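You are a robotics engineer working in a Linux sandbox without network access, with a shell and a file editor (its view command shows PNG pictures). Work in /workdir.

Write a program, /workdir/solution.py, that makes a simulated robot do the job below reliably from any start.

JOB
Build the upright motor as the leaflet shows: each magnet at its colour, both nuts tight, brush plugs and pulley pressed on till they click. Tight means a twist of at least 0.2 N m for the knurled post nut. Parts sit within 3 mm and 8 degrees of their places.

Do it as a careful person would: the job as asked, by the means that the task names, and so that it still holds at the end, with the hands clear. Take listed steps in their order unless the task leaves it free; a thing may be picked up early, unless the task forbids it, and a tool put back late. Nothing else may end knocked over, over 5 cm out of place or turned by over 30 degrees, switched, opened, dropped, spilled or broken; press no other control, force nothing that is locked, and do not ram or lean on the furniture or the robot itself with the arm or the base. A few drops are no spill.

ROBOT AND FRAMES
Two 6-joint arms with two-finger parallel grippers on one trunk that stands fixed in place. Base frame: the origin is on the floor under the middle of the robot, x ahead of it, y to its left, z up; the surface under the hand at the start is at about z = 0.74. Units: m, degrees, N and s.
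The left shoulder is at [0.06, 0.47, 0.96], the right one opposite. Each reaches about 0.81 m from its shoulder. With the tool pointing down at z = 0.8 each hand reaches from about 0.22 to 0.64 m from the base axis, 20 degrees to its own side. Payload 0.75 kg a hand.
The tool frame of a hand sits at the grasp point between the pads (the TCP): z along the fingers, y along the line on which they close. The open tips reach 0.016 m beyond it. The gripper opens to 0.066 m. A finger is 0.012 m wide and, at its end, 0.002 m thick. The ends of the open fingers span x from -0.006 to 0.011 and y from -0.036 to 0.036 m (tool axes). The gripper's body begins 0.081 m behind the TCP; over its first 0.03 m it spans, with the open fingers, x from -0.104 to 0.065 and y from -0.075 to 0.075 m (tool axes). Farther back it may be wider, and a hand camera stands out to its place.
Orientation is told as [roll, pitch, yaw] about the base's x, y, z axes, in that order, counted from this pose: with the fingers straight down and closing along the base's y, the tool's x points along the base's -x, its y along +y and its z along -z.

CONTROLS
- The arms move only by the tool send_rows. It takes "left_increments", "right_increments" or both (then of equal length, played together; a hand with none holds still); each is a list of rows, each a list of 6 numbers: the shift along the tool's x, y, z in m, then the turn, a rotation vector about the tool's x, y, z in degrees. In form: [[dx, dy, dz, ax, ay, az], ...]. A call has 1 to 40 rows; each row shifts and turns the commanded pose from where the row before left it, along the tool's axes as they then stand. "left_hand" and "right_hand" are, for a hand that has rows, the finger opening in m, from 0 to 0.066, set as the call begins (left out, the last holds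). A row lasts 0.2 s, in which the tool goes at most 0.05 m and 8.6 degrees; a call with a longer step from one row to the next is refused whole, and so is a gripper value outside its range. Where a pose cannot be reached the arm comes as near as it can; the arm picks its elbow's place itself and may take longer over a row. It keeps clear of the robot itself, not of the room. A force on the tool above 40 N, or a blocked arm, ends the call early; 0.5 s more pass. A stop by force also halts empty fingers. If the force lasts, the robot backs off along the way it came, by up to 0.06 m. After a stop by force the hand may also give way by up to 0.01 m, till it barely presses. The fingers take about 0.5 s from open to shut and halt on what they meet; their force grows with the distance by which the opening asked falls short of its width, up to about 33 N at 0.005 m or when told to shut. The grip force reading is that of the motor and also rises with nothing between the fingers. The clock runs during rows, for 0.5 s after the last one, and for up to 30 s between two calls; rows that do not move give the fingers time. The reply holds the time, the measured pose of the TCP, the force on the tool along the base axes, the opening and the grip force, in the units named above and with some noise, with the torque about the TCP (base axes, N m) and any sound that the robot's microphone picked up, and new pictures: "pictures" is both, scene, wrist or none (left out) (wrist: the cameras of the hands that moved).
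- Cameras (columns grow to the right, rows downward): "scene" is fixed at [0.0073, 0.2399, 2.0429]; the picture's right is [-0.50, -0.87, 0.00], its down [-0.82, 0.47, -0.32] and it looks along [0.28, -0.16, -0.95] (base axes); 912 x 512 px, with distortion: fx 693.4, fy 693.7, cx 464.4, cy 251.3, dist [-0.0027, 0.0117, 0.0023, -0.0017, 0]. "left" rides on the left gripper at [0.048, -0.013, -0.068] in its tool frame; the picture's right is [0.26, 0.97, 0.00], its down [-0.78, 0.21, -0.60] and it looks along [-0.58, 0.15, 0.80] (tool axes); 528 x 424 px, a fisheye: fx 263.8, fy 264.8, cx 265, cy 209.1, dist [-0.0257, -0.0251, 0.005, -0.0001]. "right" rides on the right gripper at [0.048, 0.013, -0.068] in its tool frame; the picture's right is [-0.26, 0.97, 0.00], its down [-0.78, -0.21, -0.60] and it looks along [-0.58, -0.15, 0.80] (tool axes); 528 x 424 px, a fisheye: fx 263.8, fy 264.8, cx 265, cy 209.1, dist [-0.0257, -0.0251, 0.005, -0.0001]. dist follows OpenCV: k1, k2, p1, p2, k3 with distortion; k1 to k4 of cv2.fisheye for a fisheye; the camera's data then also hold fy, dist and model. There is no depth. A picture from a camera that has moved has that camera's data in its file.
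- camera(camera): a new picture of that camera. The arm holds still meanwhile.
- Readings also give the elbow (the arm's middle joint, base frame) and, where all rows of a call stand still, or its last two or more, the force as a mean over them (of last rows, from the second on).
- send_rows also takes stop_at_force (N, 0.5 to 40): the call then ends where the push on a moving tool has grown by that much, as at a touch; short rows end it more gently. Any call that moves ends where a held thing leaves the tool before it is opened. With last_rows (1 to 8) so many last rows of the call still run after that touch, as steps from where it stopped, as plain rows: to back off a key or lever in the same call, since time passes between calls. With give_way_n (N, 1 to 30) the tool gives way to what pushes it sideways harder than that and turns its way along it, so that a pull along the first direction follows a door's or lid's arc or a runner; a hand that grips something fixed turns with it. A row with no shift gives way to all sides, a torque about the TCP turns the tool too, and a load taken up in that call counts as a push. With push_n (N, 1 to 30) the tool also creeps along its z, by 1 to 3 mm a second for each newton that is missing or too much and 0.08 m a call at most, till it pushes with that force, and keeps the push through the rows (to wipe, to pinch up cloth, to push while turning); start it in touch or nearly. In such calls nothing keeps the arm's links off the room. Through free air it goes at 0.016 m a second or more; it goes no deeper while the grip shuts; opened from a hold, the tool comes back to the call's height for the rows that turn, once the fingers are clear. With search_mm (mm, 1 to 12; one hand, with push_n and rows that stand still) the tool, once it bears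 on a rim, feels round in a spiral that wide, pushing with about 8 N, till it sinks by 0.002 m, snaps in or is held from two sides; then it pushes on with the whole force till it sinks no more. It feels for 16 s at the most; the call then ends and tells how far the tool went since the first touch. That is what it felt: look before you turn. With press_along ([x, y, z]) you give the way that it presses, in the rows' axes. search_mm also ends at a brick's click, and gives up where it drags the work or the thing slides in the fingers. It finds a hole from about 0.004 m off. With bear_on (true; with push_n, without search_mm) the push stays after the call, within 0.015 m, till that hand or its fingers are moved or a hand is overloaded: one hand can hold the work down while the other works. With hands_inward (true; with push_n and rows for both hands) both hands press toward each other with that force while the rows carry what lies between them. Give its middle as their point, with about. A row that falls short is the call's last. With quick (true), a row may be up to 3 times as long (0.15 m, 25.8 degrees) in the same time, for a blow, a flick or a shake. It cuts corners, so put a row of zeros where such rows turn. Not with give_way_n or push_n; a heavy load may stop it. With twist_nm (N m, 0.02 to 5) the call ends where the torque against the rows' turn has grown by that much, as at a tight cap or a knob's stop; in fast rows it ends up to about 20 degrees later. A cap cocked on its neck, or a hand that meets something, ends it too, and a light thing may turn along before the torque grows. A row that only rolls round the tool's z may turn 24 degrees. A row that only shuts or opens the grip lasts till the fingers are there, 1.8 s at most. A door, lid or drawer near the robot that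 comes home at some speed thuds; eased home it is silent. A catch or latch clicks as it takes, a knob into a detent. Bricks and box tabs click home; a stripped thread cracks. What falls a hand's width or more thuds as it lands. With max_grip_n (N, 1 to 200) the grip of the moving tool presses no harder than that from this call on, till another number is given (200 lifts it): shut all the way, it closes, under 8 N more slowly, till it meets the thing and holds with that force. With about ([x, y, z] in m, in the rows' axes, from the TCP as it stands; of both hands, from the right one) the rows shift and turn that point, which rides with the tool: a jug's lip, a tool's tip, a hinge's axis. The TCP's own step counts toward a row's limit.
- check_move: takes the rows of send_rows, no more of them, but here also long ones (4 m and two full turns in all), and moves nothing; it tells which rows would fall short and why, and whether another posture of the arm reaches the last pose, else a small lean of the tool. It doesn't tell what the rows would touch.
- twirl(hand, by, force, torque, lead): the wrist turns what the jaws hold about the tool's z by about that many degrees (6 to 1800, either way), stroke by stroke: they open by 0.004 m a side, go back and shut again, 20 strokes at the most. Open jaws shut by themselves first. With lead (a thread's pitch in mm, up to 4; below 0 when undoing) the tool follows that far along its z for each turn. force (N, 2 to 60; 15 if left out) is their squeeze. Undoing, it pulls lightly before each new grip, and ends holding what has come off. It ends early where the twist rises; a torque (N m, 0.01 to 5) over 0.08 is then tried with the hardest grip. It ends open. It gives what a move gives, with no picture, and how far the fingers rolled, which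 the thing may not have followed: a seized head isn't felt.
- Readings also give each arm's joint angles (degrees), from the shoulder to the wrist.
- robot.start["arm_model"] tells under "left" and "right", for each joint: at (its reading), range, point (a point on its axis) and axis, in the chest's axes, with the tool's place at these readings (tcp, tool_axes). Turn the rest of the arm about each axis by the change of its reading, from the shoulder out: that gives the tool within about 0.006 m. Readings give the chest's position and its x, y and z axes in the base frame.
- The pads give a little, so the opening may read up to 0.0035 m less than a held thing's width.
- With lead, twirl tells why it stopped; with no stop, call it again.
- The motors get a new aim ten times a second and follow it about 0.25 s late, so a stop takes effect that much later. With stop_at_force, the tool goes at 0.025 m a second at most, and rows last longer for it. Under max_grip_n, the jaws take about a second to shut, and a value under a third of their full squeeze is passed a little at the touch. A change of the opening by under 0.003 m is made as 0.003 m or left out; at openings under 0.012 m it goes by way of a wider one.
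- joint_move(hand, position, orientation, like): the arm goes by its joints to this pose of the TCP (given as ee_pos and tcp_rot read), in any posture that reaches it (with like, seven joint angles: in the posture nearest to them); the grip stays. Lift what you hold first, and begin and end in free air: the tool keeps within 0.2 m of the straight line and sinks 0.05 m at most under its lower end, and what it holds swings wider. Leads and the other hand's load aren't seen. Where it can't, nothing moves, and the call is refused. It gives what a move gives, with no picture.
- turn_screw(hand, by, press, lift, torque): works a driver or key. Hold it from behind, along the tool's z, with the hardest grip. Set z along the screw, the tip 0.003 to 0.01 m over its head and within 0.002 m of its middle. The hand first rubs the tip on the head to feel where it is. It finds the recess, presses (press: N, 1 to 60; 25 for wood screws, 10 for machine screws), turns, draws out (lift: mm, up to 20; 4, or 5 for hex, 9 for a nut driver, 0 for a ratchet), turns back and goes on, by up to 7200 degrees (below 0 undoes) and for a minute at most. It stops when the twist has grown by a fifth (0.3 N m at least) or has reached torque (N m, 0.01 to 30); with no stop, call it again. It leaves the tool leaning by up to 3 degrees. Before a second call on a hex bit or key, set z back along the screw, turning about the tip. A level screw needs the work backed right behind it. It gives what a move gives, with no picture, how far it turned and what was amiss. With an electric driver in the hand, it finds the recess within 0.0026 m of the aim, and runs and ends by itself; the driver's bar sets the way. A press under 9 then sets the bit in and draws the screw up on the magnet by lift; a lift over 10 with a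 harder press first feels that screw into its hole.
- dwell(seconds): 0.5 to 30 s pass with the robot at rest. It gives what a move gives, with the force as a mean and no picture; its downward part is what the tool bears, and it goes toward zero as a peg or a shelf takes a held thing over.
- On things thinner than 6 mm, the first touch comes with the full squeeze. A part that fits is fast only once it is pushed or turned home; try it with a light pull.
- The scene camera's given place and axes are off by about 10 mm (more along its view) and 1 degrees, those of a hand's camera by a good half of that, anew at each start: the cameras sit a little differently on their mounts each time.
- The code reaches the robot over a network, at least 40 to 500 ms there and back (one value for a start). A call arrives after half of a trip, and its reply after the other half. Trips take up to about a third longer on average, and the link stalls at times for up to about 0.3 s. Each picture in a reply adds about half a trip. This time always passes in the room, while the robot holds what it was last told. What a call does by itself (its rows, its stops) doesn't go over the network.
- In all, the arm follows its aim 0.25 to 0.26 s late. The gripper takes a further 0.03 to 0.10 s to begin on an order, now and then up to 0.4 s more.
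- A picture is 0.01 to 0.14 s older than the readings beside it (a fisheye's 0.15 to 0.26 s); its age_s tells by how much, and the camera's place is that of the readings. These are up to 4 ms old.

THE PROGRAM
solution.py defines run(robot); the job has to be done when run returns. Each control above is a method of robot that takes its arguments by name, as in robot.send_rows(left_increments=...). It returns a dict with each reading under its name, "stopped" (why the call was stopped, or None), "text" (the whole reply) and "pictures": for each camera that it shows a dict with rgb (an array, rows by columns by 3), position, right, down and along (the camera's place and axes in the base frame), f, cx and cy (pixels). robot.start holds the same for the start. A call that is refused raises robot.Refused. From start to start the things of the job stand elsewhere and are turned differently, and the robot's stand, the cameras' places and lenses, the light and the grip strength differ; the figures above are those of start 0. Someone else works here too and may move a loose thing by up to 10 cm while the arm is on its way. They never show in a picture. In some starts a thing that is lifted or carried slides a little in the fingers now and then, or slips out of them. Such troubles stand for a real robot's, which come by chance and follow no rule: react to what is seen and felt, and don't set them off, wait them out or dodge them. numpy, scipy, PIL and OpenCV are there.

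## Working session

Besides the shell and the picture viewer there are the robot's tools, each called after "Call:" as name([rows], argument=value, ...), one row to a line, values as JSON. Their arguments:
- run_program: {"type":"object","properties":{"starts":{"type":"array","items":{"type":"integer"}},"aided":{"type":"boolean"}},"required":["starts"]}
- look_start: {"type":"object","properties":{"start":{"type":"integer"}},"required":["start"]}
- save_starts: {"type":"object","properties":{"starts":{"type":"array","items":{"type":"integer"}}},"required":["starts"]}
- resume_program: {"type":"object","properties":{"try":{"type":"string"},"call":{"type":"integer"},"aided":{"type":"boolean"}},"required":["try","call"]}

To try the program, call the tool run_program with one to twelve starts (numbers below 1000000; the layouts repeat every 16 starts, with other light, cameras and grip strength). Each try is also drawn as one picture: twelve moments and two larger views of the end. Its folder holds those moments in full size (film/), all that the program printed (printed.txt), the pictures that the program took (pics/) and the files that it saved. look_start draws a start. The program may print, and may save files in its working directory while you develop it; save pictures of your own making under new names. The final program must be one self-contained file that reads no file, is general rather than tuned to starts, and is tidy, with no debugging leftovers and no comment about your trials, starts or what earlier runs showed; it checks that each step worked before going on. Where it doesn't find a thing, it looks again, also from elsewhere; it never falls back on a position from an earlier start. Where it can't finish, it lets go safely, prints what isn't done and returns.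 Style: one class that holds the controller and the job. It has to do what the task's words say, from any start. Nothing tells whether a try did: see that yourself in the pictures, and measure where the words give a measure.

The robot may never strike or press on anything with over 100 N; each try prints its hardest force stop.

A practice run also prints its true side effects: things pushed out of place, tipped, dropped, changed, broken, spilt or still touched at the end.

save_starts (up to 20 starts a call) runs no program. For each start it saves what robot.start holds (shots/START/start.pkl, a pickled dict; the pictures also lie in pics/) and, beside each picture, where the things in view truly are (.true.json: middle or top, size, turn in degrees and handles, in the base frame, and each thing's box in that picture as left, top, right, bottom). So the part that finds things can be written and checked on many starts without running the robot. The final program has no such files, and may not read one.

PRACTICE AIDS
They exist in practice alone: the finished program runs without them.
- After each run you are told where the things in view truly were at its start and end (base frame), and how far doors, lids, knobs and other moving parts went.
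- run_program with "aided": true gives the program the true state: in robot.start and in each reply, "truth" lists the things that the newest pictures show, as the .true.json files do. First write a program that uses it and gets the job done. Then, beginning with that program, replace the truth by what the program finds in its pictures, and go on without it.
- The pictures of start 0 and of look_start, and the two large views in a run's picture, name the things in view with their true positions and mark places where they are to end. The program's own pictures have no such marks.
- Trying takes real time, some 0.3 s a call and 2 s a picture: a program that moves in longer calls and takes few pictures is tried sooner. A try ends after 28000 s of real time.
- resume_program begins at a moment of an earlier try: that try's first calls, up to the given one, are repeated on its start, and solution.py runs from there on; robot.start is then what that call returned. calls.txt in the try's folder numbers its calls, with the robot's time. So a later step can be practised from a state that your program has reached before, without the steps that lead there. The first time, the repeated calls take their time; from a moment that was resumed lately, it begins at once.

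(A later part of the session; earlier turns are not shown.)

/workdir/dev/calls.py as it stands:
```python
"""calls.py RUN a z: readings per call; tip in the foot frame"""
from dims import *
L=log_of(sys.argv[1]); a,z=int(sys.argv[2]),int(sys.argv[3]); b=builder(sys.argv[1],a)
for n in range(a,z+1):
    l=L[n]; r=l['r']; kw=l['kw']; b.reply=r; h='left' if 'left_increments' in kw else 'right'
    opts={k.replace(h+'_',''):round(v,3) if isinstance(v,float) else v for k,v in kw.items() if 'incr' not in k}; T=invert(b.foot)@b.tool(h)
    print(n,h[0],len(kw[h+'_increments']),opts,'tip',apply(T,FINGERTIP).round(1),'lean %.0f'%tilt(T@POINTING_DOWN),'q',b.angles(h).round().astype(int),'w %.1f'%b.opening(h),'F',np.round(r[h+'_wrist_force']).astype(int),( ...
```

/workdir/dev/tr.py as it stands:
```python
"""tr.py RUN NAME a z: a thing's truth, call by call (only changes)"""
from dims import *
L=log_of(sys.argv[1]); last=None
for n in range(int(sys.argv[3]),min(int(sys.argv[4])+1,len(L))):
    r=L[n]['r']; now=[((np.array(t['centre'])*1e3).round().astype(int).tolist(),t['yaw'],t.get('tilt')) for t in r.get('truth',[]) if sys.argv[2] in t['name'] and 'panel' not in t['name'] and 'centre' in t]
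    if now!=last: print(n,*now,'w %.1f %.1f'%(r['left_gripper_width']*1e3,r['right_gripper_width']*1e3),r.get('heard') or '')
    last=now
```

```bash
cd /workdir; cat src/d_parts.py src/f_seeing.py
```

```text
# ------------------------------------------------------------------ the parts
# A part's frame has its origin under its middle and z upward as it sits in the motor.

ALL_ROUND, TWO_WAYS = range(0, 360, 15), (0, 180)
UPRIGHT = np.eye(4)
MAGNET_CHORD = 13.4


def on_side(height, middle, way=90):
    return shift(z=height) @ turn('y', way) @ shift(z=-middle)


def upside_down(height):
    return shift(z=height) @ turn('x', 180)


def is_lying(pose):
    return abs(pose[2, 2]) < 0.7


def kind_of(body, colour, width, hold, rests, spins=ALL_ROUND, bearings=(0,), raised=3, spare_holds=(), skews=(0,),
            rolls=(0,), flips=False, sunk=0, blind=0, entry=UPRIGHT, drift=0, proud=0, fastening=None):
    """Describes a kind of part.

    colour: in logs against the table. width, hold, bearings: the span, the point and the directions that the
    fingertips take; on a lying part the point is raised. spare_holds: other widths and points that will do to move it
    about, each with the angle by which it swings round as the fingers shut. skews: sideways leans of the hand for that.
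    rests: its poses on the table, the usual one first. rolls: how far it may lie rolled over from level.
    spins, flips: the turns that change nothing.
    sunk: its height when it stands in the parts block. blind: up to this angle from above, it hides its own way in.
    entry: how it is tilted on that way. drift: how far it is led past its seat, along its x, so that a wall guides it.
    proud: how far it stands above its seat until it is fastened.
    """
    skin = skin_of(body)
    return Record(body=body, skin=skin, colour=colour, width=width, hold=np.array(hold, float), rests=rests, spins=spins,
                  bearings=bearings, raised=raised, spare_holds=spare_holds, skews=skews, rolls=rolls, flips=flips,
                  sunk=sunk, blind=blind, entry=entry, drift=drift, proud=proud, fastening=fastening, middle=(skin.min(0) + skin.max(0)) / 2)


def magnet(colour):
    """A magnet's origin lies between its lower tips. It goes in with its lower end first along the ring's wall."""
    on_its_back = shift(0, -4, 25.1) @ turn('x', 12) @ on_side(-MAGNET_CHORD, 19.3)
    return kind_of([prism(25.1, 0, 38.6, at=(-MAGNET_CHORD, 0), bore=19.75, arc=(-47.2, 47.2), vivid=True)], colour, 36.8,
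                   (3.7, 0, 31), [shift(-5.9), on_its_back, on_side(0, 19.3, -90)], (0,), TWO_WAYS,
                   skews=(0, 10, -10), rolls=(0, 12, -12), flips=True, entry=turn('y', -13), drift=5)


RING = kind_of([prism(28.6, 0.4, 31, bore=25.65, edges='bottom sides', step=2),
                prism(28.05, 31, 32.4, bore=25.65, edges='top', step=2)],
               (-0.46, -0.46, -0.47), 58, (0, 0, 16), [UPRIGHT, on_side(29, 16)], flips=True)
RED_MAGNET, BLUE_MAGNET = magnet((-0.35, -0.95, -1.0)), magnet((-0.9, -0.74, -0.37))
ARMATURE = kind_of([prism(2, 0, 12.8, edges='sides'), prism(17.8, 12.8, 41.3), prism(18, 44.1, 51.2),
                    prism(4.4, 51.2, 51.7, edges='top'), prism(2.9, 51.2, 85, edges='top sides', step=1),
                    prism(1.9, 85, 96.5, edges='sides', step=1), prism(1.05, 96.5, 98, edges='top')],
                   (-0.4, -0.55, -0.62), 36, (0, 0, 42.5), [UPRIGHT, on_side(18, 45)], sunk=9.2)
COLLAR = kind_of([prism(7.3, 0, 8.2, bore=3.5, step=1)], (0.13, 0.18, 0.29), 15, (0, 0, 1.7), [UPRIGHT, on_side(7.4, 3.9)],
                 flips=True)
BRIDGE = kind_of([prism(8, 0, 8, half=(58, 14), step=2,
                        holes=[(0, 0, 3.6), (14.5, 0, 3.1), (-14.5, 0, 3.1), (POST_Y, 0, 3.7), (-POST_Y, 0, 3.7)])],
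                 (-0.36, -0.72, -0.77), 28, (0, 0, 1.7), [UPRIGHT], TWO_WAYS,
                 spare_holds=[(28, (side * x, 0, 1.7), swing) for side in (1, -1) for x, swing in ((22, 0), (45, 0), (48, 10), (48, -10))],
                 skews=(0, 4, -4, 7, -7, 10, -10), blind=27)
NUT = kind_of([prism(6.4, -0.3, 3.5, bore=3.2, edges='bottom hole', step=1), prism(12.1, 3.5, 13, bore=3.2, step=1)],
              (0.1, 0.11, 0), 24.2, (0, 0, 3.8), [UPRIGHT, on_side(12.1, 8), upside_down(13)], proud=5.5, fastening='screw')
PLUG = kind_of([prism(1.3, 0, 2, edges='bottom', step=1), prism(2.55, 2, 17.2, edges='sides', step=1),
                prism(6.4, 17.2, 29.8, edges='bottom sides', step=1), prism(5.9, 29.8, 30.3, edges='top', step=1),
                prism(3.15, 30.3, 31, edges='top', step=1)],
               (-0.87, -0.88, -0.87), 13, (0, 0, 20), [on_side(6.4, 15.5), upside_down(31)], raised=5,
               spare_holds=[(5.1, (0, 0, 9), 0)], sunk=5.3, blind=23, proud=1.3, fastening='press')
PULLEY = kind_of([prism(14.1, 0.4, 2.4, edges='bottom sides', step=1.2), prism(11, 2.4, 9.6, edges=''),
                  prism(14.1, 9.6, 11.3, edges='bottom sides', step=1.2), prism(13.5, 11.3, 12, bore=2.7, edges='top', step=1.2)],
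                 (0.14, 0.04, -0.6), 28, (0, 0, 1.7), [UPRIGHT, on_side(14.1, 6)], raised=4.3, flips=True, proud=1,
                 fastening='press')
BLOCK = kind_of([prism(0, 0, 22, half=(25, 62), step=3, holes=[(0, 33, 5.5), (0, -13.5, 3.2), (0, -46, 3.2)])],
                (0.01, -0.1, -0.28), 50, (0, 0, 11), [UPRIGHT], (0,))

FINGERTIP, TOE = np.array([3.3, 0, 16]), np.array([7.0, 0, 16])
SIGHT = np.array([-0.47, 0, 0.88])  # from the hand's camera to the fingertips
KEY_TOP, BRIDGE_TOP, SHOULDER, SHAFT_TOP = 22.6, 83.0, 99.5, 112.5


def mouth_at(height, play, host=None, aside=0, short=0):
    """An opening that a part's lower end has to find, on a fitted host or on the foot.

    It is best met aside of its middle along the part's x, and short of it as seen from the arm's shoulder.
    """
    return Record(height=height, play=play, host=host, aside=aside, short=short)


# The leaflet's steps: name, kind, seat on the foot, and the mouths on the way down.
MAGNET_MOUTHS = [mouth_at(45.8, 2.2, 'ring', aside=-2)]
STEPS = (
    ('ring', RING, shift(z=13.8), [mouth_at(KEY_TOP, 1.3)]),
    ('red magnet', RED_MAGNET, turn('z', 90) @ shift(MAGNET_CHORD, 0, 16.4), MAGNET_MOUTHS),
    ('blue magnet', BLUE_MAGNET, turn('z', -90) @ shift(MAGNET_CHORD, 0, 16.4), MAGNET_MOUTHS),
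    ('armature', ARMATURE, shift(z=14.5), [mouth_at(42.4, 2.0), mouth_at(23, 0.9, short=1.1)]),
    ('collar', COLLAR, shift(z=66.3), [mouth_at(SHAFT_TOP, 2.0, 'armature'), mouth_at(SHOULDER, 0.9, 'armature')]),
    ('bridge', BRIDGE, shift(z=75) @ turn('z', 90),
     [mouth_at(SHAFT_TOP, 1.5, 'armature'), mouth_at(SHOULDER, 0.9), mouth_at(STUD_TOP, 0.9)]),
    ('left nut', NUT, shift(0, POST_Y, BRIDGE_TOP), [mouth_at(STUD_TOP + 0.8, 0.9)]),
    ('right nut', NUT, shift(0, -POST_Y, BRIDGE_TOP), [mouth_at(STUD_TOP + 0.8, 0.9)]),
    ('left plug', PLUG, shift(0, 14.5, 66.4), [mouth_at(BRIDGE_TOP, 0.8, 'bridge')]),
    ('right plug', PLUG, shift(0, -14.5, 66.4), [mouth_at(BRIDGE_TOP, 0.8, 'bridge')]),
    ('pulley', PULLEY, shift(z=SHOULDER), [mouth_at(SHAFT_TOP, 1.0)]))


def turns_freely(kind, pose):
    return kind.spins is ALL_ROUND and not is_lying(pose)


def yaws_of(kind, rest, step):
    """The turns on the table that make a part in this rest look different."""
    return (0,) if turns_freely(kind, rest) else range(0, 180 if kind.spins is TWO_WAYS else 360, step)


def lines_up(kind, seat, pose, lenience=1.0):
    """Whether a pose lies straight over a seat."""
    off = to_six(invert(seat) @ pose)
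    spin = 0 if kind.spins is ALL_ROUND else off[5]
    return length(off[:2]) < 2.6 * lenience and np.hypot(length(off[3:5]), spin) < 7 * lenience


def carries_for(kind, toppled):
    """The ways to hold a part: hand, tool pose in the part's frame, width, and whether that will do to put it in.

    A lying part is taken with the fingertips past its widest line.
    """
    holds = [(kind.width, kind.hold + [0, 0, kind.raised * toppled], 0), *kind.spare_holds]
    leans = [side * lean for side in (1, -1) for lean in (35, 40, 45, 50, *range(60, 141, 10))] if toppled else range(-55, 56, 5)
    rolls = kind.rolls if toppled else (0,)
    for hand, lean, bearing, roll, hold, skew in product(HANDS, leans, kind.bearings, rolls, holds, kind.skews):
        width, at, swing = hold[0], shift(*hold[1]), hold[2]
        depth = 2.2 + 2.8 * np.sin(np.radians(lean)) ** 8 + abs(roll) / 4 if toppled else 0
        grip = at @ turn('z', bearing + roll + swing) @ turn('x', skew) @ turn('y', -lean) @ POINTING_DOWN @ shift(*[0, 0, depth] - FINGERTIP)
        yield Record(hand=hand, grip=grip, width=width, swing=at @ turn('z', swing) @ invert(at), clumsy=1 + abs(swing) / 3,
                     exact=hold is holds[0] and not skew and (toppled or abs(lean) <= 40))


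def equivalents(kind, poses, skews=(0,)):
    """For each of the poses, all those that look the same and can be gripped as well."""
    lying = is_lying(poses[0])
    spins = np.add.outer(TWO_WAYS, skews).ravel() if lying and kind.spins is ALL_ROUND else kind.spins
    flips = [UPRIGHT, upside_down(2 * kind.middle[2])] if lying and kind.flips else [UPRIGHT]
    return np.array(poses)[:, None] @ np.array([turn('z', spin) @ flip for spin in spins for flip in flips])


def clearance(body, pose, cloud):
    """About how far a body of convex solids stays from a cloud of points."""
    local = apply(invert(pose), cloud[length(cloud - pose[:3, 3]) < 200])
    return min((local @ solid.planes[:, :3].T + solid.planes[:, 3]).max(1).min(initial=50) for solid in body)


def fit_resting(views, kind, poses, others, unevenness=0.3):
    """Fits a part that rests on the table, starting from each of the poses."""
    frame = shift(*apply(poses[0], kind.middle))
    spread = [2, 2, unevenness, 0.02, 0.02, 0.01 if turns_freely(kind, poses[0]) else 4]
    return best_fit(views, kind.body, poses, spread, others, frame=frame)


def likely_places(plan_at, free, kind, rest):
    """The poses of a resting part, from the plans' corner, at which its edges match best."""
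    scores, ways = np.zeros(free.shape, np.float32), np.zeros(free.shape)
    for yaw in yaws_of(kind, rest, 6):
        score = match_on_plan(plan_at, kind.body, turn('z', yaw) @ rest) * free
        ways[score > scores], scores = yaw, np.maximum(scores, score)
    for _ in range(5):
        i, j = np.unravel_index(scores.argmax(), scores.shape)
        cv2.circle(scores, (int(j), int(i)), 8, 0, -1)
        yield shift(CELL * i, CELL * j) @ turn('z', ways[i, j]) @ rest


def clearest(views, kind, pose, others):
    """The views, by how well they show a part; the best one first."""
    points = apply(pose, kind.skin[::5])
    return sorted(views, key=lambda view: -in_sight(view, points, others).mean() ** 2 / length(view.camera[:3, 3] - pose[:3, 3]))


def ways_to_rest(views, kind, rest, place, others):
    """For each way that a part in this rest may point, the pose near a place that matches the clearest view best."""
    poses = [shift(*place) @ turn('z', yaw) @ rest for yaw in yaws_of(kind, rest, 10)]
    view = clearest(views, kind, poses[0], others)[0]
    return search(view, kind.body, poses, lattice((18, 18, 0), (1.2, 1.2, 1)), 1.2, others)


def examine(views, kind, pose, others):
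    """Fits a resting part in the views that show it best, and rates it by its edges and its colour."""
    views = clearest(views, kind, pose, others)[:4]
    found = fit_resting(views, kind, [pose], others)
    tints = [colour for colour in (tint(view, kind.body, found.pose, others) for view in views) if colour is not None]
    off = np.median(tints, 0) - kind.colour if len(tints) > 1 else np.full(3, 9.0)
    found.merit = found.support * found.seen / (found.seen + 8) - (length(off - off.mean()) ** 2 + off.mean() ** 2 / 2)
    return found


    # ---------------------------------------------------------- finding things

    def debug(self, *a): pass

    def note_sighting(self, view, found):
        """Adds a fit of the motor if it is sound, then solves for the foot's place and for both arms' joint offsets."""
        self.sightings.pop((view.hand, *view.angles), None)
        if found.support < 0.7 - 0.08 * self.parts['ring'].fitted or found.seen < 60:
            return False
        self.sightings[(view.hand, *view.angles)] = invert(view.camera) @ found.pose, min(found.seen / 250, 1)

        def unpack(x):
            return shift(*x[:3]) @ turn('z', x[3]), {'left': x[4:10], 'right': x[10:]}

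        def errors(x):
            foot, offsets = unpack(x)
            terms = [(x[2] - TABLE_HEIGHT) / 1.5, x[4:10] / JOINT_OFFSET_SPREAD, x[10:] / JOINT_OFFSET_SPREAD]
            for (hand, *q), (seen, weight) in self.sightings.items():
                arm = self.arms[hand]
                error = to_six(invert(foot) @ forward(arm.shoulder, q + offsets[hand]) @ arm.mount @ seen)
                terms.append(weight * error / [0.5, 0.5, 0.5, 0.25, 0.25, 0.2])
            return np.hstack(terms)

        start = np.r_[found.pose[:3, 3], heading(found.pose[:2, 0]), self.arms['left'].offsets, self.arms['right'].offsets]
        foot, offsets = unpack(least_squares(errors, start, loss='soft_l1', f_scale=2).x)
        self.move_motor(foot)
        self.table = foot[2, 3]
        for hand in HANDS:
            self.arms[hand].offsets = offsets[hand]
        return True

    def move_motor(self, foot):
        for part in self.parts.values():
            if part.fitted:
                part.pose = foot @ invert(self.foot) @ part.pose
        self.foot = foot

    def find_foot(self, hand):
        middle = np.array([430, 0]) if self.foot is None else self.foot[:2, 3]
        body, others = self.motor()
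        riders = [(rider, invert(self.foot) @ pose) for rider, pose in others if length(pose[:2, 3] - middle) < 50]
        for offset in ((0, 0), (0, 130), (0, -130), (-100, 0), (100, 0)):
            view = self.look_at(hand, middle + offset, 290)
            found = spot_motor(view, body, self.table, riders)
            if self.foot is not None:
                found = max(found, fit_motor(view, body, self.foot, 8, others), key=lambda fitted: fitted.support)
            self.debug('spot', None, FOOT, found, hand)
            if self.note_sighting(view, found):
                return view
        raise RuntimeError('the motor foot is nowhere to be seen')

    def sight_motor(self, view, doubt):
        body, others = self.motor()
        found = fit_motor(self.situate(view), body, self.foot, doubt, others)
        self.debug('calibrate', None, FOOT, found, to_six(invert(self.foot) @ found.pose))
        return self.note_sighting(view, found)

    def survey(self, hand):
        """Pictures of this arm's side of the table. Those that show the foot tell how far the joints lie from their readings."""
        round_foot = [((0, 0), 235, 0, 35, 50), ((0, 0), 235, 0, 35, -50), ((0, 0), 240, -20, 45, 0), ((0, 0), 240, 20, 25, 0)]
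        veer = (0, 25, -25)[self.surveys % 3]
        round_table = [((x, HANDS[hand] * y), 250, 0, 17 + x // 20, veer)
                       for x, y in ((140, 60), (-140, 30), (-150, 130), (-140, 230), (0, 230), (140, 220))]
        views = [self.find_foot(hand)]
        for offset, *stance in round_foot + round_table:
            views.append(self.look_at(hand, self.foot[:2, 3] + offset, *stance))
            if not self.sight_motor(views[-1], 8) and len(views) < 6:
                self.sight_motor(views[-1], 18)
        if sum(self.sight_motor(view, 6) for view in views) < 5:
            raise RuntimeError('the motor foot is not seen in one place from all sides')
        return views

    def get_bearings(self):
        """Calibrates both arms and finds all loose parts."""
        loose = [part for part in self.parts.values() if not part.fitted]
        for part in loose:
            part.pose = part.last_seen = None
        self.oriented, self.sightings = False, {}
        views = self.survey('right') + self.survey('left')
        self.spot_parts([self.situate(view) for view in views], loose, self.foot[:2, 3] + [15, 15], (230, 315))
        self.oriented, self.surveys = True, self.surveys + 1
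        if self.area is None:
            places = [pose[:2, 3] for _, pose in self.scenery()]
            self.area = Delaunay(np.vstack([places, self.foot[:2, 3] + lattice((100, 150), (100, 150))]))

    def spot_parts(self, views, parts, middle, span):
        """Finds loose parts within a span round a place: the large ones first, and each standing or lying as usual first."""
        corner, size = middle - span, (2 * np.array(span) / CELL).astype(int)
        plan_at, suspects = cache(lambda height: edge_plan(views, corner, size, self.table + height)), {}
        for usual, part in product((True, False), sorted(parts, key=lambda part: -len(part.kind.skin))):
            kind, others = part.kind, self.scenery()
            rests = [rest for rest in kind.rests if usual == (is_lying(rest) == is_lying(kind.rests[0]))]
            rests += [shift(z=kind.sunk)] * bool(usual and kind.sunk)
            if part.pose is not None or not rests:
                continue
            free = np.ones(size, np.float32)
            for body, pose in others:
                if body is not BLOCK.body:
                    cells = ((apply(pose, skin_of(body))[:, :2] - corner) / CELL).astype(np.int32)
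                    cv2.fillConvexPoly(free, cv2.convexHull(cells[:, ::-1].copy()), 0)
            poses = [shift(*corner, self.table) @ pose for rest in rests for pose in likely_places(plan_at, free, kind, rest)]
            if not usual:
                poses += [pose for rest in rests for pose in ways_to_rest(views, kind, rest, suspects[part.name], others)]
            found = max((examine(views, kind, pose, others) for pose in poses), key=lambda rated: rated.merit)
            suspects[part.name] = [*apply(found.pose, kind.middle)[:2], self.table]
            self.debug('spotted', None, None, found, (part.name, found.merit, apply(invert(self.foot) @ found.pose, kind.middle), tilt(found.pose)))
            if found.merit > 0.48:
                part.pose = found.pose

    def lose(self, part, near, how):
        part.pose, part.last_seen, part.fitted = None, near, False
        raise RuntimeError(f'the {part.name} {how}')

    def find(self, part):
        """Makes sure that the foot and this part are known, and looks for what has gone astray."""
        for lost in self.parts.values():
            if self.oriented and lost.last_seen is not None:
                hand, near, lost.last_seen = self.nearer_hand(lost.last_seen), lost.last_seen[:2, 3], None
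                views = [self.look_at(hand, near + offset, 225, slant=20)
                         for offset in ((50, 60), (50, -60), (-60, -60), (-60, 60))]
                self.spot_parts(views, [lost], near, (150, 150))
        if part.pose is None or not self.oriented:
            self.get_bearings()
        if part.pose is None:
            raise RuntimeError(f'the {part.name} is nowhere to be seen')

    # ---------------------------------------------------------- measuring from near by

    def refit_loose(self, part, view, doubt):
        """Fits a loose part that lies within so many mm of where it was last seen."""
        others, middle = self.scenery(part), shift(*apply(part.pose, part.kind.middle))
        yaws = (0,) if turns_freely(part.kind, part.pose) else range(-9, 10, 3)
        poses = [middle @ turn('z', yaw) @ invert(middle) @ part.pose for yaw in yaws]
        poses = search(view, part.kind.body, poses, lattice((doubt, doubt, 0), (doubt / 10, doubt / 10, 1)), 1.2, others)
        return fit_resting([view], part.kind, poses[:3], others, 1.0)

    def confirm(self, part, view, doubt):
        """Measures a loose part anew. Seen from low down, a small shift is rather put down to the table's height."""
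        found = self.refit_loose(part, view, doubt)
        self.debug('rest', view, part.kind.body, found, (part.name, to_six(invert(part.pose) @ found.pose)))
        if found.support < 0.55:
            self.lose(part, part.pose, 'is not where it was')
        before, now = (apply(pose, part.kind.middle) for pose in (part.pose, found.pose))
        sight = now - view.camera[:3, 3]
        trust = sight / np.square([doubt / 4, doubt / 4, 0.7])
        part.pose = shift(*sight * (trust @ (before - now)) / (trust @ sight)) @ found.pose

    def confirm_neighbours(self, part, view):
        """Checks that the loose things in plain sight round a part have not been moved."""
        for other in self.parts.values():
            if other is not part and other.pose is not None and not other.fitted:
                skin = apply(other.pose, other.kind.skin)
                if length(skin.mean(0) - view.camera[:3, 3]) < 260 and in_sight(view, skin, self.scenery(other)).mean() > 0.8:
                    found = self.refit_loose(other, view, 6)
                    self.debug('neighbour', None, None, found, other.name)
                    if found.support < 0.35:
                        self.lose(other, other.pose, 'is not where it was')

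    def fit_held(self, hand, view, loosened):
        """Fits the part between the fingers, in which it only turns when it has been loosened.

        The picture tells little of its distance, so that is kept unless the part has slid up or down.
        """
        part, expected, others = self.arms[hand].held, self.carried(hand), self.scenery()
        body, pivot = part.kind.body, self.tool(hand) @ shift(*FINGERTIP) @ turn('y', heading(SIGHT[::-2]))
        angles, play = (range(-18, 19, 3), 2) if loosened else ((0,), 0.05)

        def change(found):
            return to_six(invert(pivot) @ found.pose @ invert(expected) @ pivot)

        def merit(found):
            return found.seen * (found.support - 0.3 - length(change(found) * [1, 2, 1, 0.5, 0.5, 0.5]) / 90)

        poses = [pivot @ turn('y', angle) @ invert(pivot) @ expected for angle in angles]
        poses = search(view, body, poses, lattice((5, 2, 8), (0.5, 0.5, 1)) @ pivot[:3, :3].T, 1.0, others)
        found = max((fit([view], body, pose, [1.5, 0.5, 1.5, play + 0.3, play, play + 0.5], others, frame=pivot)
                     for pose in (expected, *poses[:5])), key=merit)
        moved, up = change(found)[:3] - [0, 0, part.illusion], pivot[2, :3]
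        trust = up / np.square([0.4, 2, max(0.8, 42 / np.ptp(part.kind.skin[:, 0]))])
        slide, noise = trust @ moved / (trust @ up), max(2.2, 3.5 / np.sqrt(trust @ up))
        slide *= slide < -noise or loosened and slide > noise
        if found.seen:
            ray = visible_edges(view, body, found.pose, others)[0].mean(0) - view.camera[:3, 3]
            found.pose = shift(*ray * (slide * up[2] - change(found)[2]) / (ray @ pivot[:3, 2])) @ found.pose
        found.illusion = np.clip(part.illusion + 0.5 * (moved[2] - slide * up[2]), -2, 2)
        self.debug('held', view, body, found, (change(found), 'loose', moved, 'slide', slide, loosened))
        return found

    def refit_held(self, hand, view):
        """Measures how the part sits between the fingers, and tells whether it could be made out."""
        part = self.arms[hand].held
        found = self.fit_held(hand, view, part.struck)
        if found.support < 0.65 and not part.struck:
            turned = self.fit_held(hand, view, True)
            found = turned if turned.support > found.support + 0.12 else found
        if found.support > 0.45:
            part.grip, part.illusion = invert(found.pose) @ self.tool(hand), found.illusion
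        view.obstacles.append((part.kind.body, self.carried(hand)))
        return found.support > 0.45

    def refit_motor(self, view):
        """Measures the foot anew, and takes the fitted parts along with it."""
        body, others = self.motor()
        level = shift(*self.foot[:2, 3], self.table) @ turn('z', heading(self.foot[:2, 0]))
        for doubt, yaws in ((4, (0,)), (12, range(-4, 5, 2)), (24, range(-15, 16, 3))):
            shifts = lattice((doubt, doubt, 0), (doubt / 16, doubt / 16, 1))
            pose = search(view, body, [level @ turn('z', yaw) for yaw in yaws], shifts, 1.2, others)[0]
            found = fit([view], body, pose, [2, 2, 0.3, 0.05, 0.05, 1], others)
            self.debug('foot', view if found.support < 0.7 else None, body, found, to_six(invert(self.foot) @ found.pose))
            if found.seen < 50:
                return
            if found.support > 0.6:
                self.move_motor(found.pose)
                return
        if found.support < 0.45 and found.seen > 100:
            self.oriented = False
            raise RuntimeError('the motor foot is not where it was')

    def refit_host(self, part, view):
        """Measures how a fitted part lies within its play."""
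        seat, others = self.foot @ part.seat, self.scenery(part)
        play, lean = (0.2, 1) if part.kind is ARMATURE else (1, 0)
        poses = [seat @ from_six([0, 0, 0, *angles]) for angles in lattice((lean, lean, 0), (1, 1, 1))]
        poses = search(view, part.kind.body, poses, lattice((2 * play, 2 * play, 0), (0.4, 0.4, 1)), 1.0, others)
        spread = [play, play, 0.3, lean + 0.05, lean + 0.05, 1 if part.kind is BRIDGE else 0.01]
        found = best_fit([view], part.kind.body, [part.pose, *poses[:3]], spread, others, prior=seat)
        self.debug('host', view, part.kind.body, found, (part.name, to_six(invert(seat) @ found.pose)))
        if found.support > 0.6 and found.seen > 40 and tilt(found.pose) < 1.6:
            part.pose = found.pose

    def gap_under(self, part, view):
        """Measures how far above its seat a part stands in the motor; infinite if it is not seen there."""
        self.refit_motor(view)
        seat, others = self.foot @ part.seat, self.scenery(part)
        poses = [search(view, part.kind.body, [shift(z=z) @ seat], lattice((2, 2, 1), (0.5, 0.5, 1)), 1.0, others)[0]
                 for z in (0, 3, 6, 9)]
        spread = [0.4, 0.4, 3, 2, 2, 0.01 if part.kind.spins is ALL_ROUND else 4]
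        found = best_fit([view], part.kind.body, poses, spread, others, prior=seat)
        self.debug('placed', view, part.kind.body, found, to_six(invert(seat) @ found.pose))
        if found.support < 0.62 or found.seen < 20 or not lines_up(part.kind, seat, found.pose):
            return np.inf
        part.pose = found.pose
        return found.pose[2, 3] - seat[2, 3]

    def check_seated(self, hand, part, proud):
        """Checks from where the hand is, and if need be from elsewhere, that a part is down on its seat."""
        gap = self.gap_under(part, self.look(hand))
        for bearing in (-15, 20):
            if gap > proud + 2.6:
                gap = min(gap, self.gap_under(part, self.look_at(hand, self.foot[:2, 3], 215, bearing, 40)))
        if gap == np.inf:
            self.lose(part, self.foot, 'is not on its seat')
        if gap > proud + 2.6:
            part.fitted = False
            raise RuntimeError(f'the {part.name} stands {gap:.0f} mm above its seat')
```

```bash
cd /workdir; ./py dev/tr.py 043_start137 ring 60 76 | cut -c1-220; ./py dev/calls.py 043_start137 64 74 | cut -c1-260
```

```text
60 ([454, -90, 799], -81.0, 1) ([572, 7, 744], -50.0, 0) w 65.9 56.8 
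61 ([452, -90, 791], -81.0, 0) ([572, 7, 744], -50.0, 0) w 65.9 56.8 
63 ([450, -90, 786], -81.0, 0) ([572, 7, 744], -50.0, 0) w 65.9 56.8 
64 ([453, -90, 785], -81.0, 0) ([572, 7, 744], -50.0, 0) w 65.9 56.8 
65 ([451, -89, 784], -81.0, 1) ([572, 7, 744], -50.0, 0) w 65.9 56.8 
68 ([452, -88, 779], -81.0, 2) ([572, 7, 744], -50.0, 0) w 65.9 56.8 
69 ([450, -88, 778], -81.0, 3) ([572, 7, 744], -50.0, 0) w 65.9 56.8 
70 ([452, -90, 779], -81.0, 2) ([572, 7, 744], -50.0, 0) w 65.9 56.8 
71 ([455, -92, 799], -79.0, 2) ([572, 7, 744], -50.0, 0) w 65.9 56.7 
72 ([469, -104, 775], -74.0, 11) ([572, 7, 744], -50.0, 0) w 65.9 2.0 
73 ([468, -104, 775], -75.0, 11) ([572, 7, 744], -50.0, 0) w 65.9 62.9 
64 r 9 {'give_way_n': 30} tip [ 1.6  0.2 44.9] lean 15 q [ 43  40  82   5  42 -17] w 56.8 F [1 1 0]  
65 r 9 {'give_way_n': 30} tip [ 0.6  0.8 43.4] lean 15 q [ 44  40  82   6  42 -17] w 56.8 F [1 1 1]  
66 r 1 {'pictures': 'wrist'} tip [ 0.5  0.7 43.1] lean 15 q [ 44  40  83   6  42 -17] w 56.8 F [-1  0  0]  
67 r 9 {'give_way_n': 30} tip [ 0.4  0.5 43.6] lean 15 q [ 43  40  83   6  42 -17] w 56.8 F [1 0 0]  
68 r 9 {'give_way_n': 30} tip [ 1.9  2.2 37.9] lean 16 q [ 43  40  83   6  41 -18] w 56.8 F [-1 -1  7]  
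69 r 9 {'give_way_n': 30} tip [-0.4  1.7 37.5] lean 15 q [ 43  40  83   7  41 -18] w 56.8 F [-2 -1  6]  
70 r 9 {'give_way_n': 30} tip [ 0.8  0.3 38.1] lean 15 q [ 43  40  83   6  41 -18] w 56.8 F [-2 -2 10]  
71 r 18 {} tip [ 3.7 -2.1 58.9] lean 15 q [ 43  38  82   4  44 -16] w 56.7 F [1 1 0]  
72 r 9 {'give_way_n': 30} tip [-0.3  2.5 56. ] lean 15 q [ 44  39  82   5  44 -17] w 2.0 F [1 2 1] row 8 (right hand): the held thing left the tool; 
73 r 4 {'hand': 0.063} tip [-1.5  0.5 55.5] lean 14 q [ 44  39  82   5  45 -17] w 62.9 F [-1  1  0]  
74 r 6 {} tip [ -4.6  -2.7 123.9] lean 13 q [ 44  33  78   4  56 -16] w 62.9 F [ 0  0 -4]  
```

```bash
cd /workdir; ls runs | tr '\n' ' '; echo; grep -l "held thing left" runs/0[2-4]*/calls.txt 2>/dev/null | head -30; cat dev/tr.py; cat dev/calls.py; cat dev/wrapper.py; cat dev/rig.py
```

```text
002_start1 003_start0 004_start0 005_start0 006_start0 006_start22 006_start7 007_start0 008_start0 009_start1 009_start11 009_start13 009_start14 009_start4 009_start7 010_start1 011_start0 012_start0 013_start0 014_start0 015_start0 016_start0 017_start0 018_start0 019_start0 020_start0 021_start0 022_start0 023_start0 024_start0 025_start0 025_start6 026_start0 026_start6 027_start19 027_start25 027_start28 027_start30 027_start34 027_start39 027_start45 027_start58 028_start0 028_start1 028_start13 028_start19 029_start19 030_start0 030_start1 030_start10 030_start12 030_start13 030_start2 030_start5 030_start8 031_start0 031_start1 031_start12 031_start13 031_start2 031_start8 032_start13 033_start13 033_start16 033_start18 033_start27 033_start41 033_start8 034_start13 034_start16 034_start17 034_start27 034_start3 034_start8 035_start43 035_start48 035_start52 035_start54 035_start56 035_start61 036_start12 036_start13 036_start28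 036_start29 036_start45 036_start9 037_start12 037_start13 037_start28 037_start29 037_start44 037_start45 038_start23 038_start26 038_start31 038_start46 038_start60 038_start77 039_start0 039_start3 039_start5 039_start6 040_start100 040_start101 040_start103 040_start105 040_start96 040_start99 041_start1 041_start3 041_start4 041_start8 041_start9 042_start113 042_start114 042_start118 042_start120 042_start121 042_start123 043_start130 043_start135 043_start137 043_start140 043_start141 043_start142 
"""tr.py RUN NAME a z: a thing's truth, call by call (only changes)"""
from dims import *
L=log_of(sys.argv[1]); last=None
for n in range(int(sys.argv[3]),min(int(sys.argv[4])+1,len(L))):
    r=L[n]['r']; now=[((np.array(t['centre'])*1e3).round().astype(int).tolist(),t['yaw'],t.get('tilt')) for t in r.get('truth',[]) if sys.argv[2] in t['name'] and 'panel' not in t['name'] and 'centre' in t]
    if now!=last: print(n,*now,'w %.1f %.1f'%(r['left_gripper_width']*1e3,r['right_gripper_width']*1e3),r.get('heard') or '')
    last=now
"""calls.py RUN a z: readings per call; tip in the foot frame"""
from dims import *
L=log_of(sys.argv[1]); a,z=int(sys.argv[2]),int(sys.argv[3]); b=builder(sys.argv[1],a)
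for n in range(a,z+1):
    l=L[n]; r=l['r']; kw=l['kw']; b.reply=r; h='left' if 'left_increments' in kw else 'right'
    opts={k.replace(h+'_',''):round(v,3) if isinstance(v,float) else v for k,v in kw.items() if 'incr' not in k}; T=invert(b.foot)@b.tool(h)
    print(n,h[0],len(kw[h+'_increments']),opts,'tip',apply(T,FINGERTIP).round(1),'lean %.0f'%tilt(T@POINTING_DOWN),'q',b.angles(h).round().astype(int),'w %.1f'%b.opening(h),'F',np.round(r[h+'_wrist_force']).astype(int),(r['stopped'] or '')[11:60],r.get('heard') or '')
import sys, traceback
sys.path.insert(0, '/workdir/dev')
from rig import Logged, instrument
import motor


def run(robot):
    R = Logged(robot)
    try:
        b = motor.MotorBuilder(R)
        instrument(b, R)
        b.build()
        print('time', R.log[-1]['r']['time_s'], 'calls', len(R.log))
    except Exception:
        traceback.print_exc(file=sys.stdout)
    finally:
        R.save()
"""dev harness: logs calls, checkpoints the builder"""
import pickle, numpy as np, time, os, cv2, glob
cv2.setNumThreads(1)
np.set_printoptions(precision=2, suppress=True, linewidth=200)
class Logged:
    base=0
    def __init__(s, robot):
        s._r=robot; s.start=robot.start; s.Refused=robot.Refused; s.log=[dict(name='start',kw={},r=robot.start,tag='')]; s.tag=''
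    def __getattr__(s,name):
        def f(**kw):
            r=getattr(s._r,name)(**kw); s.log.append(dict(name=name,kw=kw,r=r,tag=s.tag)); return r
        return f
    def save(s): pickle.dump(s.log,open('log.pkl','wb'))
def truth(r,name): return [t for t in r.get('truth',[]) if name in t['name']]
def true_pose(t):
    """pose of a part (my frames) from a truth entry"""
    import motor as m
    c=np.array(t['centre'])*1e3; n=t['name']; yaw=t['yaw']; h=t['size'][2]*1e3
    if 'foot' in n or 'block' in n: yaw+=90
    if 'plug' in n and c[2]<750: return m.shift(*c)@m.turn('z',yaw)@m.turn('y',-90)@m.shift(z=-15.5)
    if 'plug' in n: h=31
    M=m.shift(*c)@m.turn('z',yaw)@m.shift(z=-h/2)
    return M@m.shift(-5.9) if 'magnet' in n else M
def layout(s):
    import json
    d={}
    for f in glob.glob(f'/workdir/shots/{s%16}/pics/*.true.json'):
        for t in json.load(open(f))['things']:
            if 'centre' in t and 'size' in t: d[(t['name'],tuple(t['centre']))]=t
    return list(d.values())
def true_poses(things,correct=np.eye(4)):
    import motor as m
    out={}
    for name in [s[0] for s in m.STEPS]+['parts block']:
        key={'ring':'yoke ring','left nut':'nut','right nut':'nut','left plug':'brush plug','right plug':'brush plug'}.get(name,name)
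        T=sorted([t for t in things if key in t['name']],key=lambda t:-t['centre'][1])
        if T: out[name]=correct@true_pose(T[-1] if 'right' in name else T[0])
    return out
def fill(b,things,correct=np.eye(4)):
    import motor as m
    for k,v in true_poses(things,correct).items(): b.parts[k].pose=v
    b.area=m.Delaunay(np.vstack([[pose[:2,3] for _,pose in b.scenery()],b.foot[:2,3]+m.lattice((100,150),(100,150))]))
def overlay(view,body,pose,others=(),out=420,half=None):
    import motor as m
    _,uv,_,_=m.visible_edges(view,body,pose,others)
    if not len(uv): uv=np.array([[264.,212]]); half=200
    c=(uv.min(0)+uv.max(0))/2; half=half or (uv.max(0)-uv.min(0)).max()/2+14; s=out/2/half
    im=cv2.warpAffine(view.lens['rgb'][:,:,::-1],np.array([[-s,0,out/2+s*c[0]],[0,-s,out/2+s*c[1]]]),(out,out),flags=cv2.INTER_CUBIC)
    im=(255*(im/255.)**.75).astype(np.uint8)
    for u in uv: cv2.circle(im,tuple(int(v) for v in (out/2-(u-c)*s)*4),3,(0,255,0),-1,cv2.LINE_8,2)
    return im
KINDS='RING RED_MAGNET BLUE_MAGNET ARMATURE COLLAR BRIDGE NUT PLUG PULLEY BLOCK'.split()
def instrument(b,R,folder='dbg'):
    os.makedirs(folder,exist_ok=True); out=open('debug.txt','a')
    def debug(tag,view,body,found,info=None):
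        n=len(R.log)-1+R.base; line=f"{n} {tag} "+(f"sup {found.support:.2f} n {found.seen:.0f} " if found is not None else '')+(' '.join(str(x if isinstance(x,(str,list,bool)) else np.round(x,2)) for x in info) if isinstance(info,tuple) else str(info))
        if tag=='DONE':
            line+=f" t={b.reply['time_s']:.0f} "+str([(t['name'][:9],(np.array(t['centre'])*1e3).round().astype(int).tolist(),t['yaw'],t.get('tilt')) for t in [t for l in R.log if l['r'].get('pictures') for t in [l['r'].get('truth',[])]][-1] if (info.split()[-1] in t['name'] or 'foot' in t['name']) and 'centre' in t and 'size' in t])
        out.write(line+'\n'); out.flush()
        if tag in('DONE','MISHAP','route'): checkpoint(b,R,f'{n:04d}')
        if view is not None:
            im=overlay(view,body,found.pose); cv2.putText(im,f'{n} {tag} {found.support:.2f}',(4,14),0,.5,(0,0,255),1); cv2.imwrite(f"{folder}/{n:04d}_{tag.replace(' ','_')}.jpg",im)
    b.debug=debug; record_cases(b,R)
def record_cases(b,R):
    os.makedirs('cases',exist_ok=True)
    def wrap(name):
        old=getattr(b,name)
        def f(*a):
            checkpoint(b,R,f"cases/{len(R.log)-1+R.base:04d}_{name}_{a[0] if isinstance(a[0],str) else getattr(a[0],'name','')}".replace(' ','-')); return old(*a)
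        setattr(b,name,f)
    for name in 'confirm refit_held refit_motor refit_host gap_under'.split(): wrap(name)
def checkpoint(b,R,name):
    d={k:v for k,v in b.__dict__.items() if k not in('robot','debug','reply') and not callable(v)}
    import sys; m=sys.modules[type(b).__module__]
    kinds={id(getattr(m,k)):k for k in KINDS}
    class P(pickle.Pickler):
        def persistent_id(s,o): return kinds.get(id(o))
    with open(f'{name}.pkl' if '/' in name else f'ck_{name}.pkl','wb') as f: P(f).dump((d,len(R.log)-1+R.base))
def restore(b,R,path):
    import motor as m
    class U(pickle.Unpickler):
        def persistent_load(s,k): return getattr(m,k.upper(),None)
    d,R.base=U(open(path,'rb')).load(); b.__dict__.update(d); b.robot=R; b.reply=R.start
    if isinstance(b.sightings,list): b.sightings={(h,*q):(s,1) for h,q,s in b.sightings}
    names=[s[0] for s in m.STEPS]; last=max([i for i,n in enumerate(names) if b.parts[n].fitted or any(a.held is b.parts[n] for a in b.arms.values())],default=-1)
    for i,n in enumerate(names+['parts block']):
        if not hasattr(b.parts[n],'done'): b.parts[n].done=i<last
        if not hasattr(b.parts[n],'failures'): b.parts[n].failures=[]
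def notes(r): return [l for l in r['text'].split('\n') if not l.startswith(('left_','right_','chest','left joints','right joints'))]
def all_truth(log):
    d={}
    for l in log:
        for t in l['r'].get('truth',[]):
            if 'centre' in t and 'size' in t: d.setdefault((t['name'],tuple(np.round(t['centre'],2))),t)
    return list(d.values())
def resume(robot,run,n):
    """builder as it stood after call n of an earlier try (held/fitted state is that of the last checkpoint)"""
    import motor as m, dims
    L=dims.log_of(run); b=dims.builder(run,n); n0=b.robot.base; R=Logged(robot); R.base=n
    for l in L[n0+1:n+1]:
        b.reply=l['r']
        for h in m.HANDS:
            if h+'_increments' in l['kw']:
                a=b.arms[h]; a.parked=False
                for row in l['kw'][h+'_increments']: a.command=a.command@m.from_six(np.array(row)*[1e3,1e3,1e3,1,1,1])
                if l['r']['stopped']: a.command=b.reading(h)
    b.robot=R; b.reply=robot.start; instrument(b,R); return b,R
def seen_truth(b,*names): return [(t['name'][:4],(np.array(t['centre'])*1e3).round().astype(int).tolist(),t['yaw']) for t in b.reply.get('truth',[]) if any(n in t['name'] for n in names) and 'centre' in t and t['centre'][2]>.77]
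```

```bash
cd /workdir; grep -H "held thing left" runs/0[2-4]*/printed.txt | cut -c1-200; grep -H "heard" runs/0[3-4]*/printed.txt | grep -v snap | cut -c1-160 | head -50
```

```text
(no output)
```

```bash
cd /workdir; ls runs/043_start137 | head -30; grep -H "between the fingers any" runs/0[2-4]*/debug.txt | cut -c1-200; echo; grep -H "heard" runs/0[3-4]*/debug.txt | grep -v snap | cut -c1-160 | head -50
```

```text
calls.txt
cases
ck_0048.pkl
ck_0073.pkl
ck_0128.pkl
ck_0175.pkl
ck_0222.pkl
ck_0269.pkl
ck_0318.pkl
dbg
debug.txt
film
film.png
log.pkl
pics
printed.txt
solution.py
runs/028_start1/debug.txt:127 MISHAP the red magnet is not between the fingers any more
runs/028_start13/debug.txt:115 MISHAP the red magnet is not between the fingers any more
runs/030_start1/debug.txt:531 MISHAP the armature is not between the fingers any more
runs/030_start8/debug.txt:110 MISHAP the red magnet is not between the fingers any more
runs/031_start13/debug.txt:186 MISHAP the red magnet is not between the fingers any more
runs/031_start8/debug.txt:162 MISHAP the blue magnet is not between the fingers any more
runs/033_start27/debug.txt:98 MISHAP the red magnet is not between the fingers any more
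runs/038_start26/debug.txt:324 MISHAP the right nut is not between the fingers any more
runs/039_start0/debug.txt:60 MISHAP the ring is not between the fingers any more
runs/039_start0/debug.txt:107 MISHAP the red magnet is not between the fingers any more
runs/039_start0/debug.txt:192 MISHAP the blue magnet is not between the fingers any more
runs/039_start0/debug.txt:450 MISHAP the armature is not between the fingers any more
runs/039_start0/debug.txt:467 MISHAP the armature is not between the fingers any more
runs/039_start3/debug.txt:63 MISHAP the ring is not between the fingers any more
runs/039_start3/debug.txt:109 MISHAP the red magnet is not between the fingers any more
runs/039_start3/debug.txt:161 MISHAP the blue magnet is not between the fingers any more
runs/039_start3/debug.txt:234 MISHAP the armature is not between the fingers any more
runs/039_start5/debug.txt:60 MISHAP the ring is not between the fingers any more
runs/039_start5/debug.txt:106 MISHAP the red magnet is not between the fingers any more
runs/039_start5/debug.txt:296 MISHAP the armature is not between the fingers any more
runs/039_start6/debug.txt:61 MISHAP the ring is not between the fingers any more
runs/039_start6/debug.txt:108 MISHAP the red magnet is not between the fingers any more
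runs/039_start6/debug.txt:163 MISHAP the blue magnet is not between the fingers any more
runs/039_start6/debug.txt:474 MISHAP the armature is not between the fingers any more
runs/040_start103/debug.txt:306 MISHAP the left nut is not between the fingers any more
runs/040_start96/debug.txt:302 MISHAP the bridge is not between the fingers any more
runs/041_start4/debug.txt:114 MISHAP the red magnet is not between the fingers any more
runs/041_start4/debug.txt:173 MISHAP the red magnet is not between the fingers any more
runs/042_start114/debug.txt:139 MISHAP the armature is not between the fingers any more
runs/042_start121/debug.txt:283 MISHAP the bridge is not between the fingers any more
runs/043_start137/debug.txt:73 MISHAP the ring is not between the fingers any more
runs/043_start140/debug.txt:404 MISHAP the right nut is not between the fingers any more

runs/036_start28/debug.txt:60 heard thud
runs/040_start105/debug.txt:298 heard thud
runs/040_start96/debug.txt:605 heard pop
runs/043_start135/debug.txt:480 heard pop
```

```bash
cd /workdir; for x in "030_start1 armature 531" "038_start26 nut 324" "040_start103 nut 306" "040_start96 bridge 302" "042_start114 armature 139" "042_start121 bridge 283" "043_start140 nut 404"; do set -- $x; echo "== $x"; ./py dev/tr.py $1 $2 $(($3-4)) $(($3+3)) | cut -c1-170; ./py dev/calls.py $1 $(($3-2)) $(($3-1)) | cut -c1-200; done 2>&1
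```

```text
== 030_start1 armature 531
527 ([495, 179, 758], 153.0, 90) w 35.0 66.0 
528 ([494, 179, 772], 151.0, 90) w 35.0 66.0 
530 ([512, 232, 758], 157.0, 90) w 0.0 66.0 
529 l 1 {'pictures': 'wrist'} tip [ -8.6 162.6  29.9] lean 50 q [-16  58  64 -50  80 121] w 35.0 F [ 2  0 -6]  
530 l 40 {} tip [-20.3 160.2 132.7] lean 49 q [-18  45  67 -47  86 111] w 0.0 F [ 2 -1  0] row 5 (left hand): the held thing left the tool;  
== 038_start26 nut 324
320 ([399, 56, 829], -171.0, 0) ([307, -103, 747], 169.0, 0) w 35.7 23.5 
321 ([399, 56, 829], -171.0, 0) ([303, -108, 766], 169.0, 1) w 35.7 23.5 
323 ([399, 56, 829], -171.0, 0) ([301, -113, 746], 161.0, 0) w 35.7 0.0 
322 r 1 {'pictures': 'wrist'} tip [ -98.5 -116.8   22.6] lean 4 q [ 57  32 101  -2  43  -2] w 23.5 F [ 0  0 -4]  
323 r 27 {} tip [ -99.5 -120.7   98.5] lean 3 q [57 23 99 -2 55 -2] w 0.0 F [1 2 0] row 7 (right hand): the held thing left the tool; 
== 040_start103 nut 306
302 ([368, -209, 746], -73.0, 0) ([286, -245, 746], 156.0, 0) w 54.5 50.8 
303 ([368, -209, 746], -73.0, 0) ([285, -244, 747], 155.0, 0) w 54.5 23.4 
304 ([368, -209, 746], -73.0, 0) ([282, -248, 770], 155.0, 1) w 54.5 24.8 
305 ([368, -209, 746], -73.0, 0) ([281, -248, 746], 151.0, 0) w 54.5 0.0 
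304 r 8 {} tip [-118.7 -158.9   27.3] lean 1 q [ 46  17 128  -1  34   0] w 24.8 F [ 2  2 -4]  
305 r 1 {'pictures': 'wrist'} tip [-118.7 -158.8   27.5] lean 1 q [ 46  17 128  -1  34   0] w 0.0 F [ 0  1 -1] row 1 (right hand): the held thing left the tool; 
== 040_start96 bridge 302
298 ([582, 254, 744], -86.0, 0) w 27.4 41.0 
299 ([573, 257, 750], -86.0, 2) w 27.4 41.0 
300 ([574, 257, 751], -86.0, 2) w 27.4 41.0 
301 ([569, 261, 744], -79.0, 0) w 0.0 41.0 
300 l 1 {'pictures': 'wrist'} tip [173.1 193.7   9.8] lean 5 q [-23  55  59  -2  64  66] w 27.4 F [-1  1 -4]  
301 l 32 {} tip [164.5 194.3 111.3] lean 5 q [-23  47  54  -2  79  65] w 0.0 F [-5  2  0] row 9 (left hand): the held thing left the tool;  
== 042_start114 armature 139
135 ([424, -112, 789], -26.0, 0) w 35.2 66.0 
136 ([419, -105, 790], -25.0, 2) w 35.2 66.0 
138 ([418, -100, 789], -26.0, 0) w 0.0 66.0 
137 l 1 {'pictures': 'wrist'} tip [ -31.  -216.1   43.8] lean 28 q [-56  61  44  -6  48  -3] w 35.2 F [ 5 -5 -6]  
138 l 40 {} tip [ -32.8 -211.6  141.9] lean 25 q [-56  57  32  -5  66  -3] w 0.0 F [-6  8 -1] row 9 (left hand): the held thing left the tool;  
== 042_start121 bridge 283
279 ([450, -90, 853], -90.0, 2) w 27.0 41.3 
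280 ([573, 3, 775], -50.0, 0) w 27.0 41.3 
281 ([573, 3, 774], -50.0, 0) w 27.0 41.3 
282 ([570, 6, 744], -48.0, 0) w 0.0 41.3 
281 l 1 {'pictures': 'wrist'} tip [123.4  93.   37.7] lean 36 q [ -40   59   52  -12   34 -165] w 27.0 F [-1  0  2]  
282 l 5 {} tip [122.3  95.8  14.5] lean 36 q [ -40   61   53  -13   31 -163] w 0.0 F [0 0 2] row 5 (left hand): the held thing left the tool;  
== 043_start140 nut 404
400 ([490, -191, 747], 13.0, 0) ([449, 7, 829], 128.0, 0) w 36.3 23.2 
401 ([485, -194, 764], 13.0, 1) ([449, 7, 829], 128.0, 0) w 36.3 23.2 
403 w 36.3 0.0 
402 r 1 {'pictures': 'wrist'} tip [  31.  -156.7   20.4] lean 4 q [33 43 79 -1 56  2] w 23.2 F [ 3  1 -4]  
403 r 23 {} tip [  25.8 -160.3  123.9] lean 2 q [33 34 75 -1 72  2] w 0.0 F [1 0 0] row 10 (right hand): the held thing left the tool 
```

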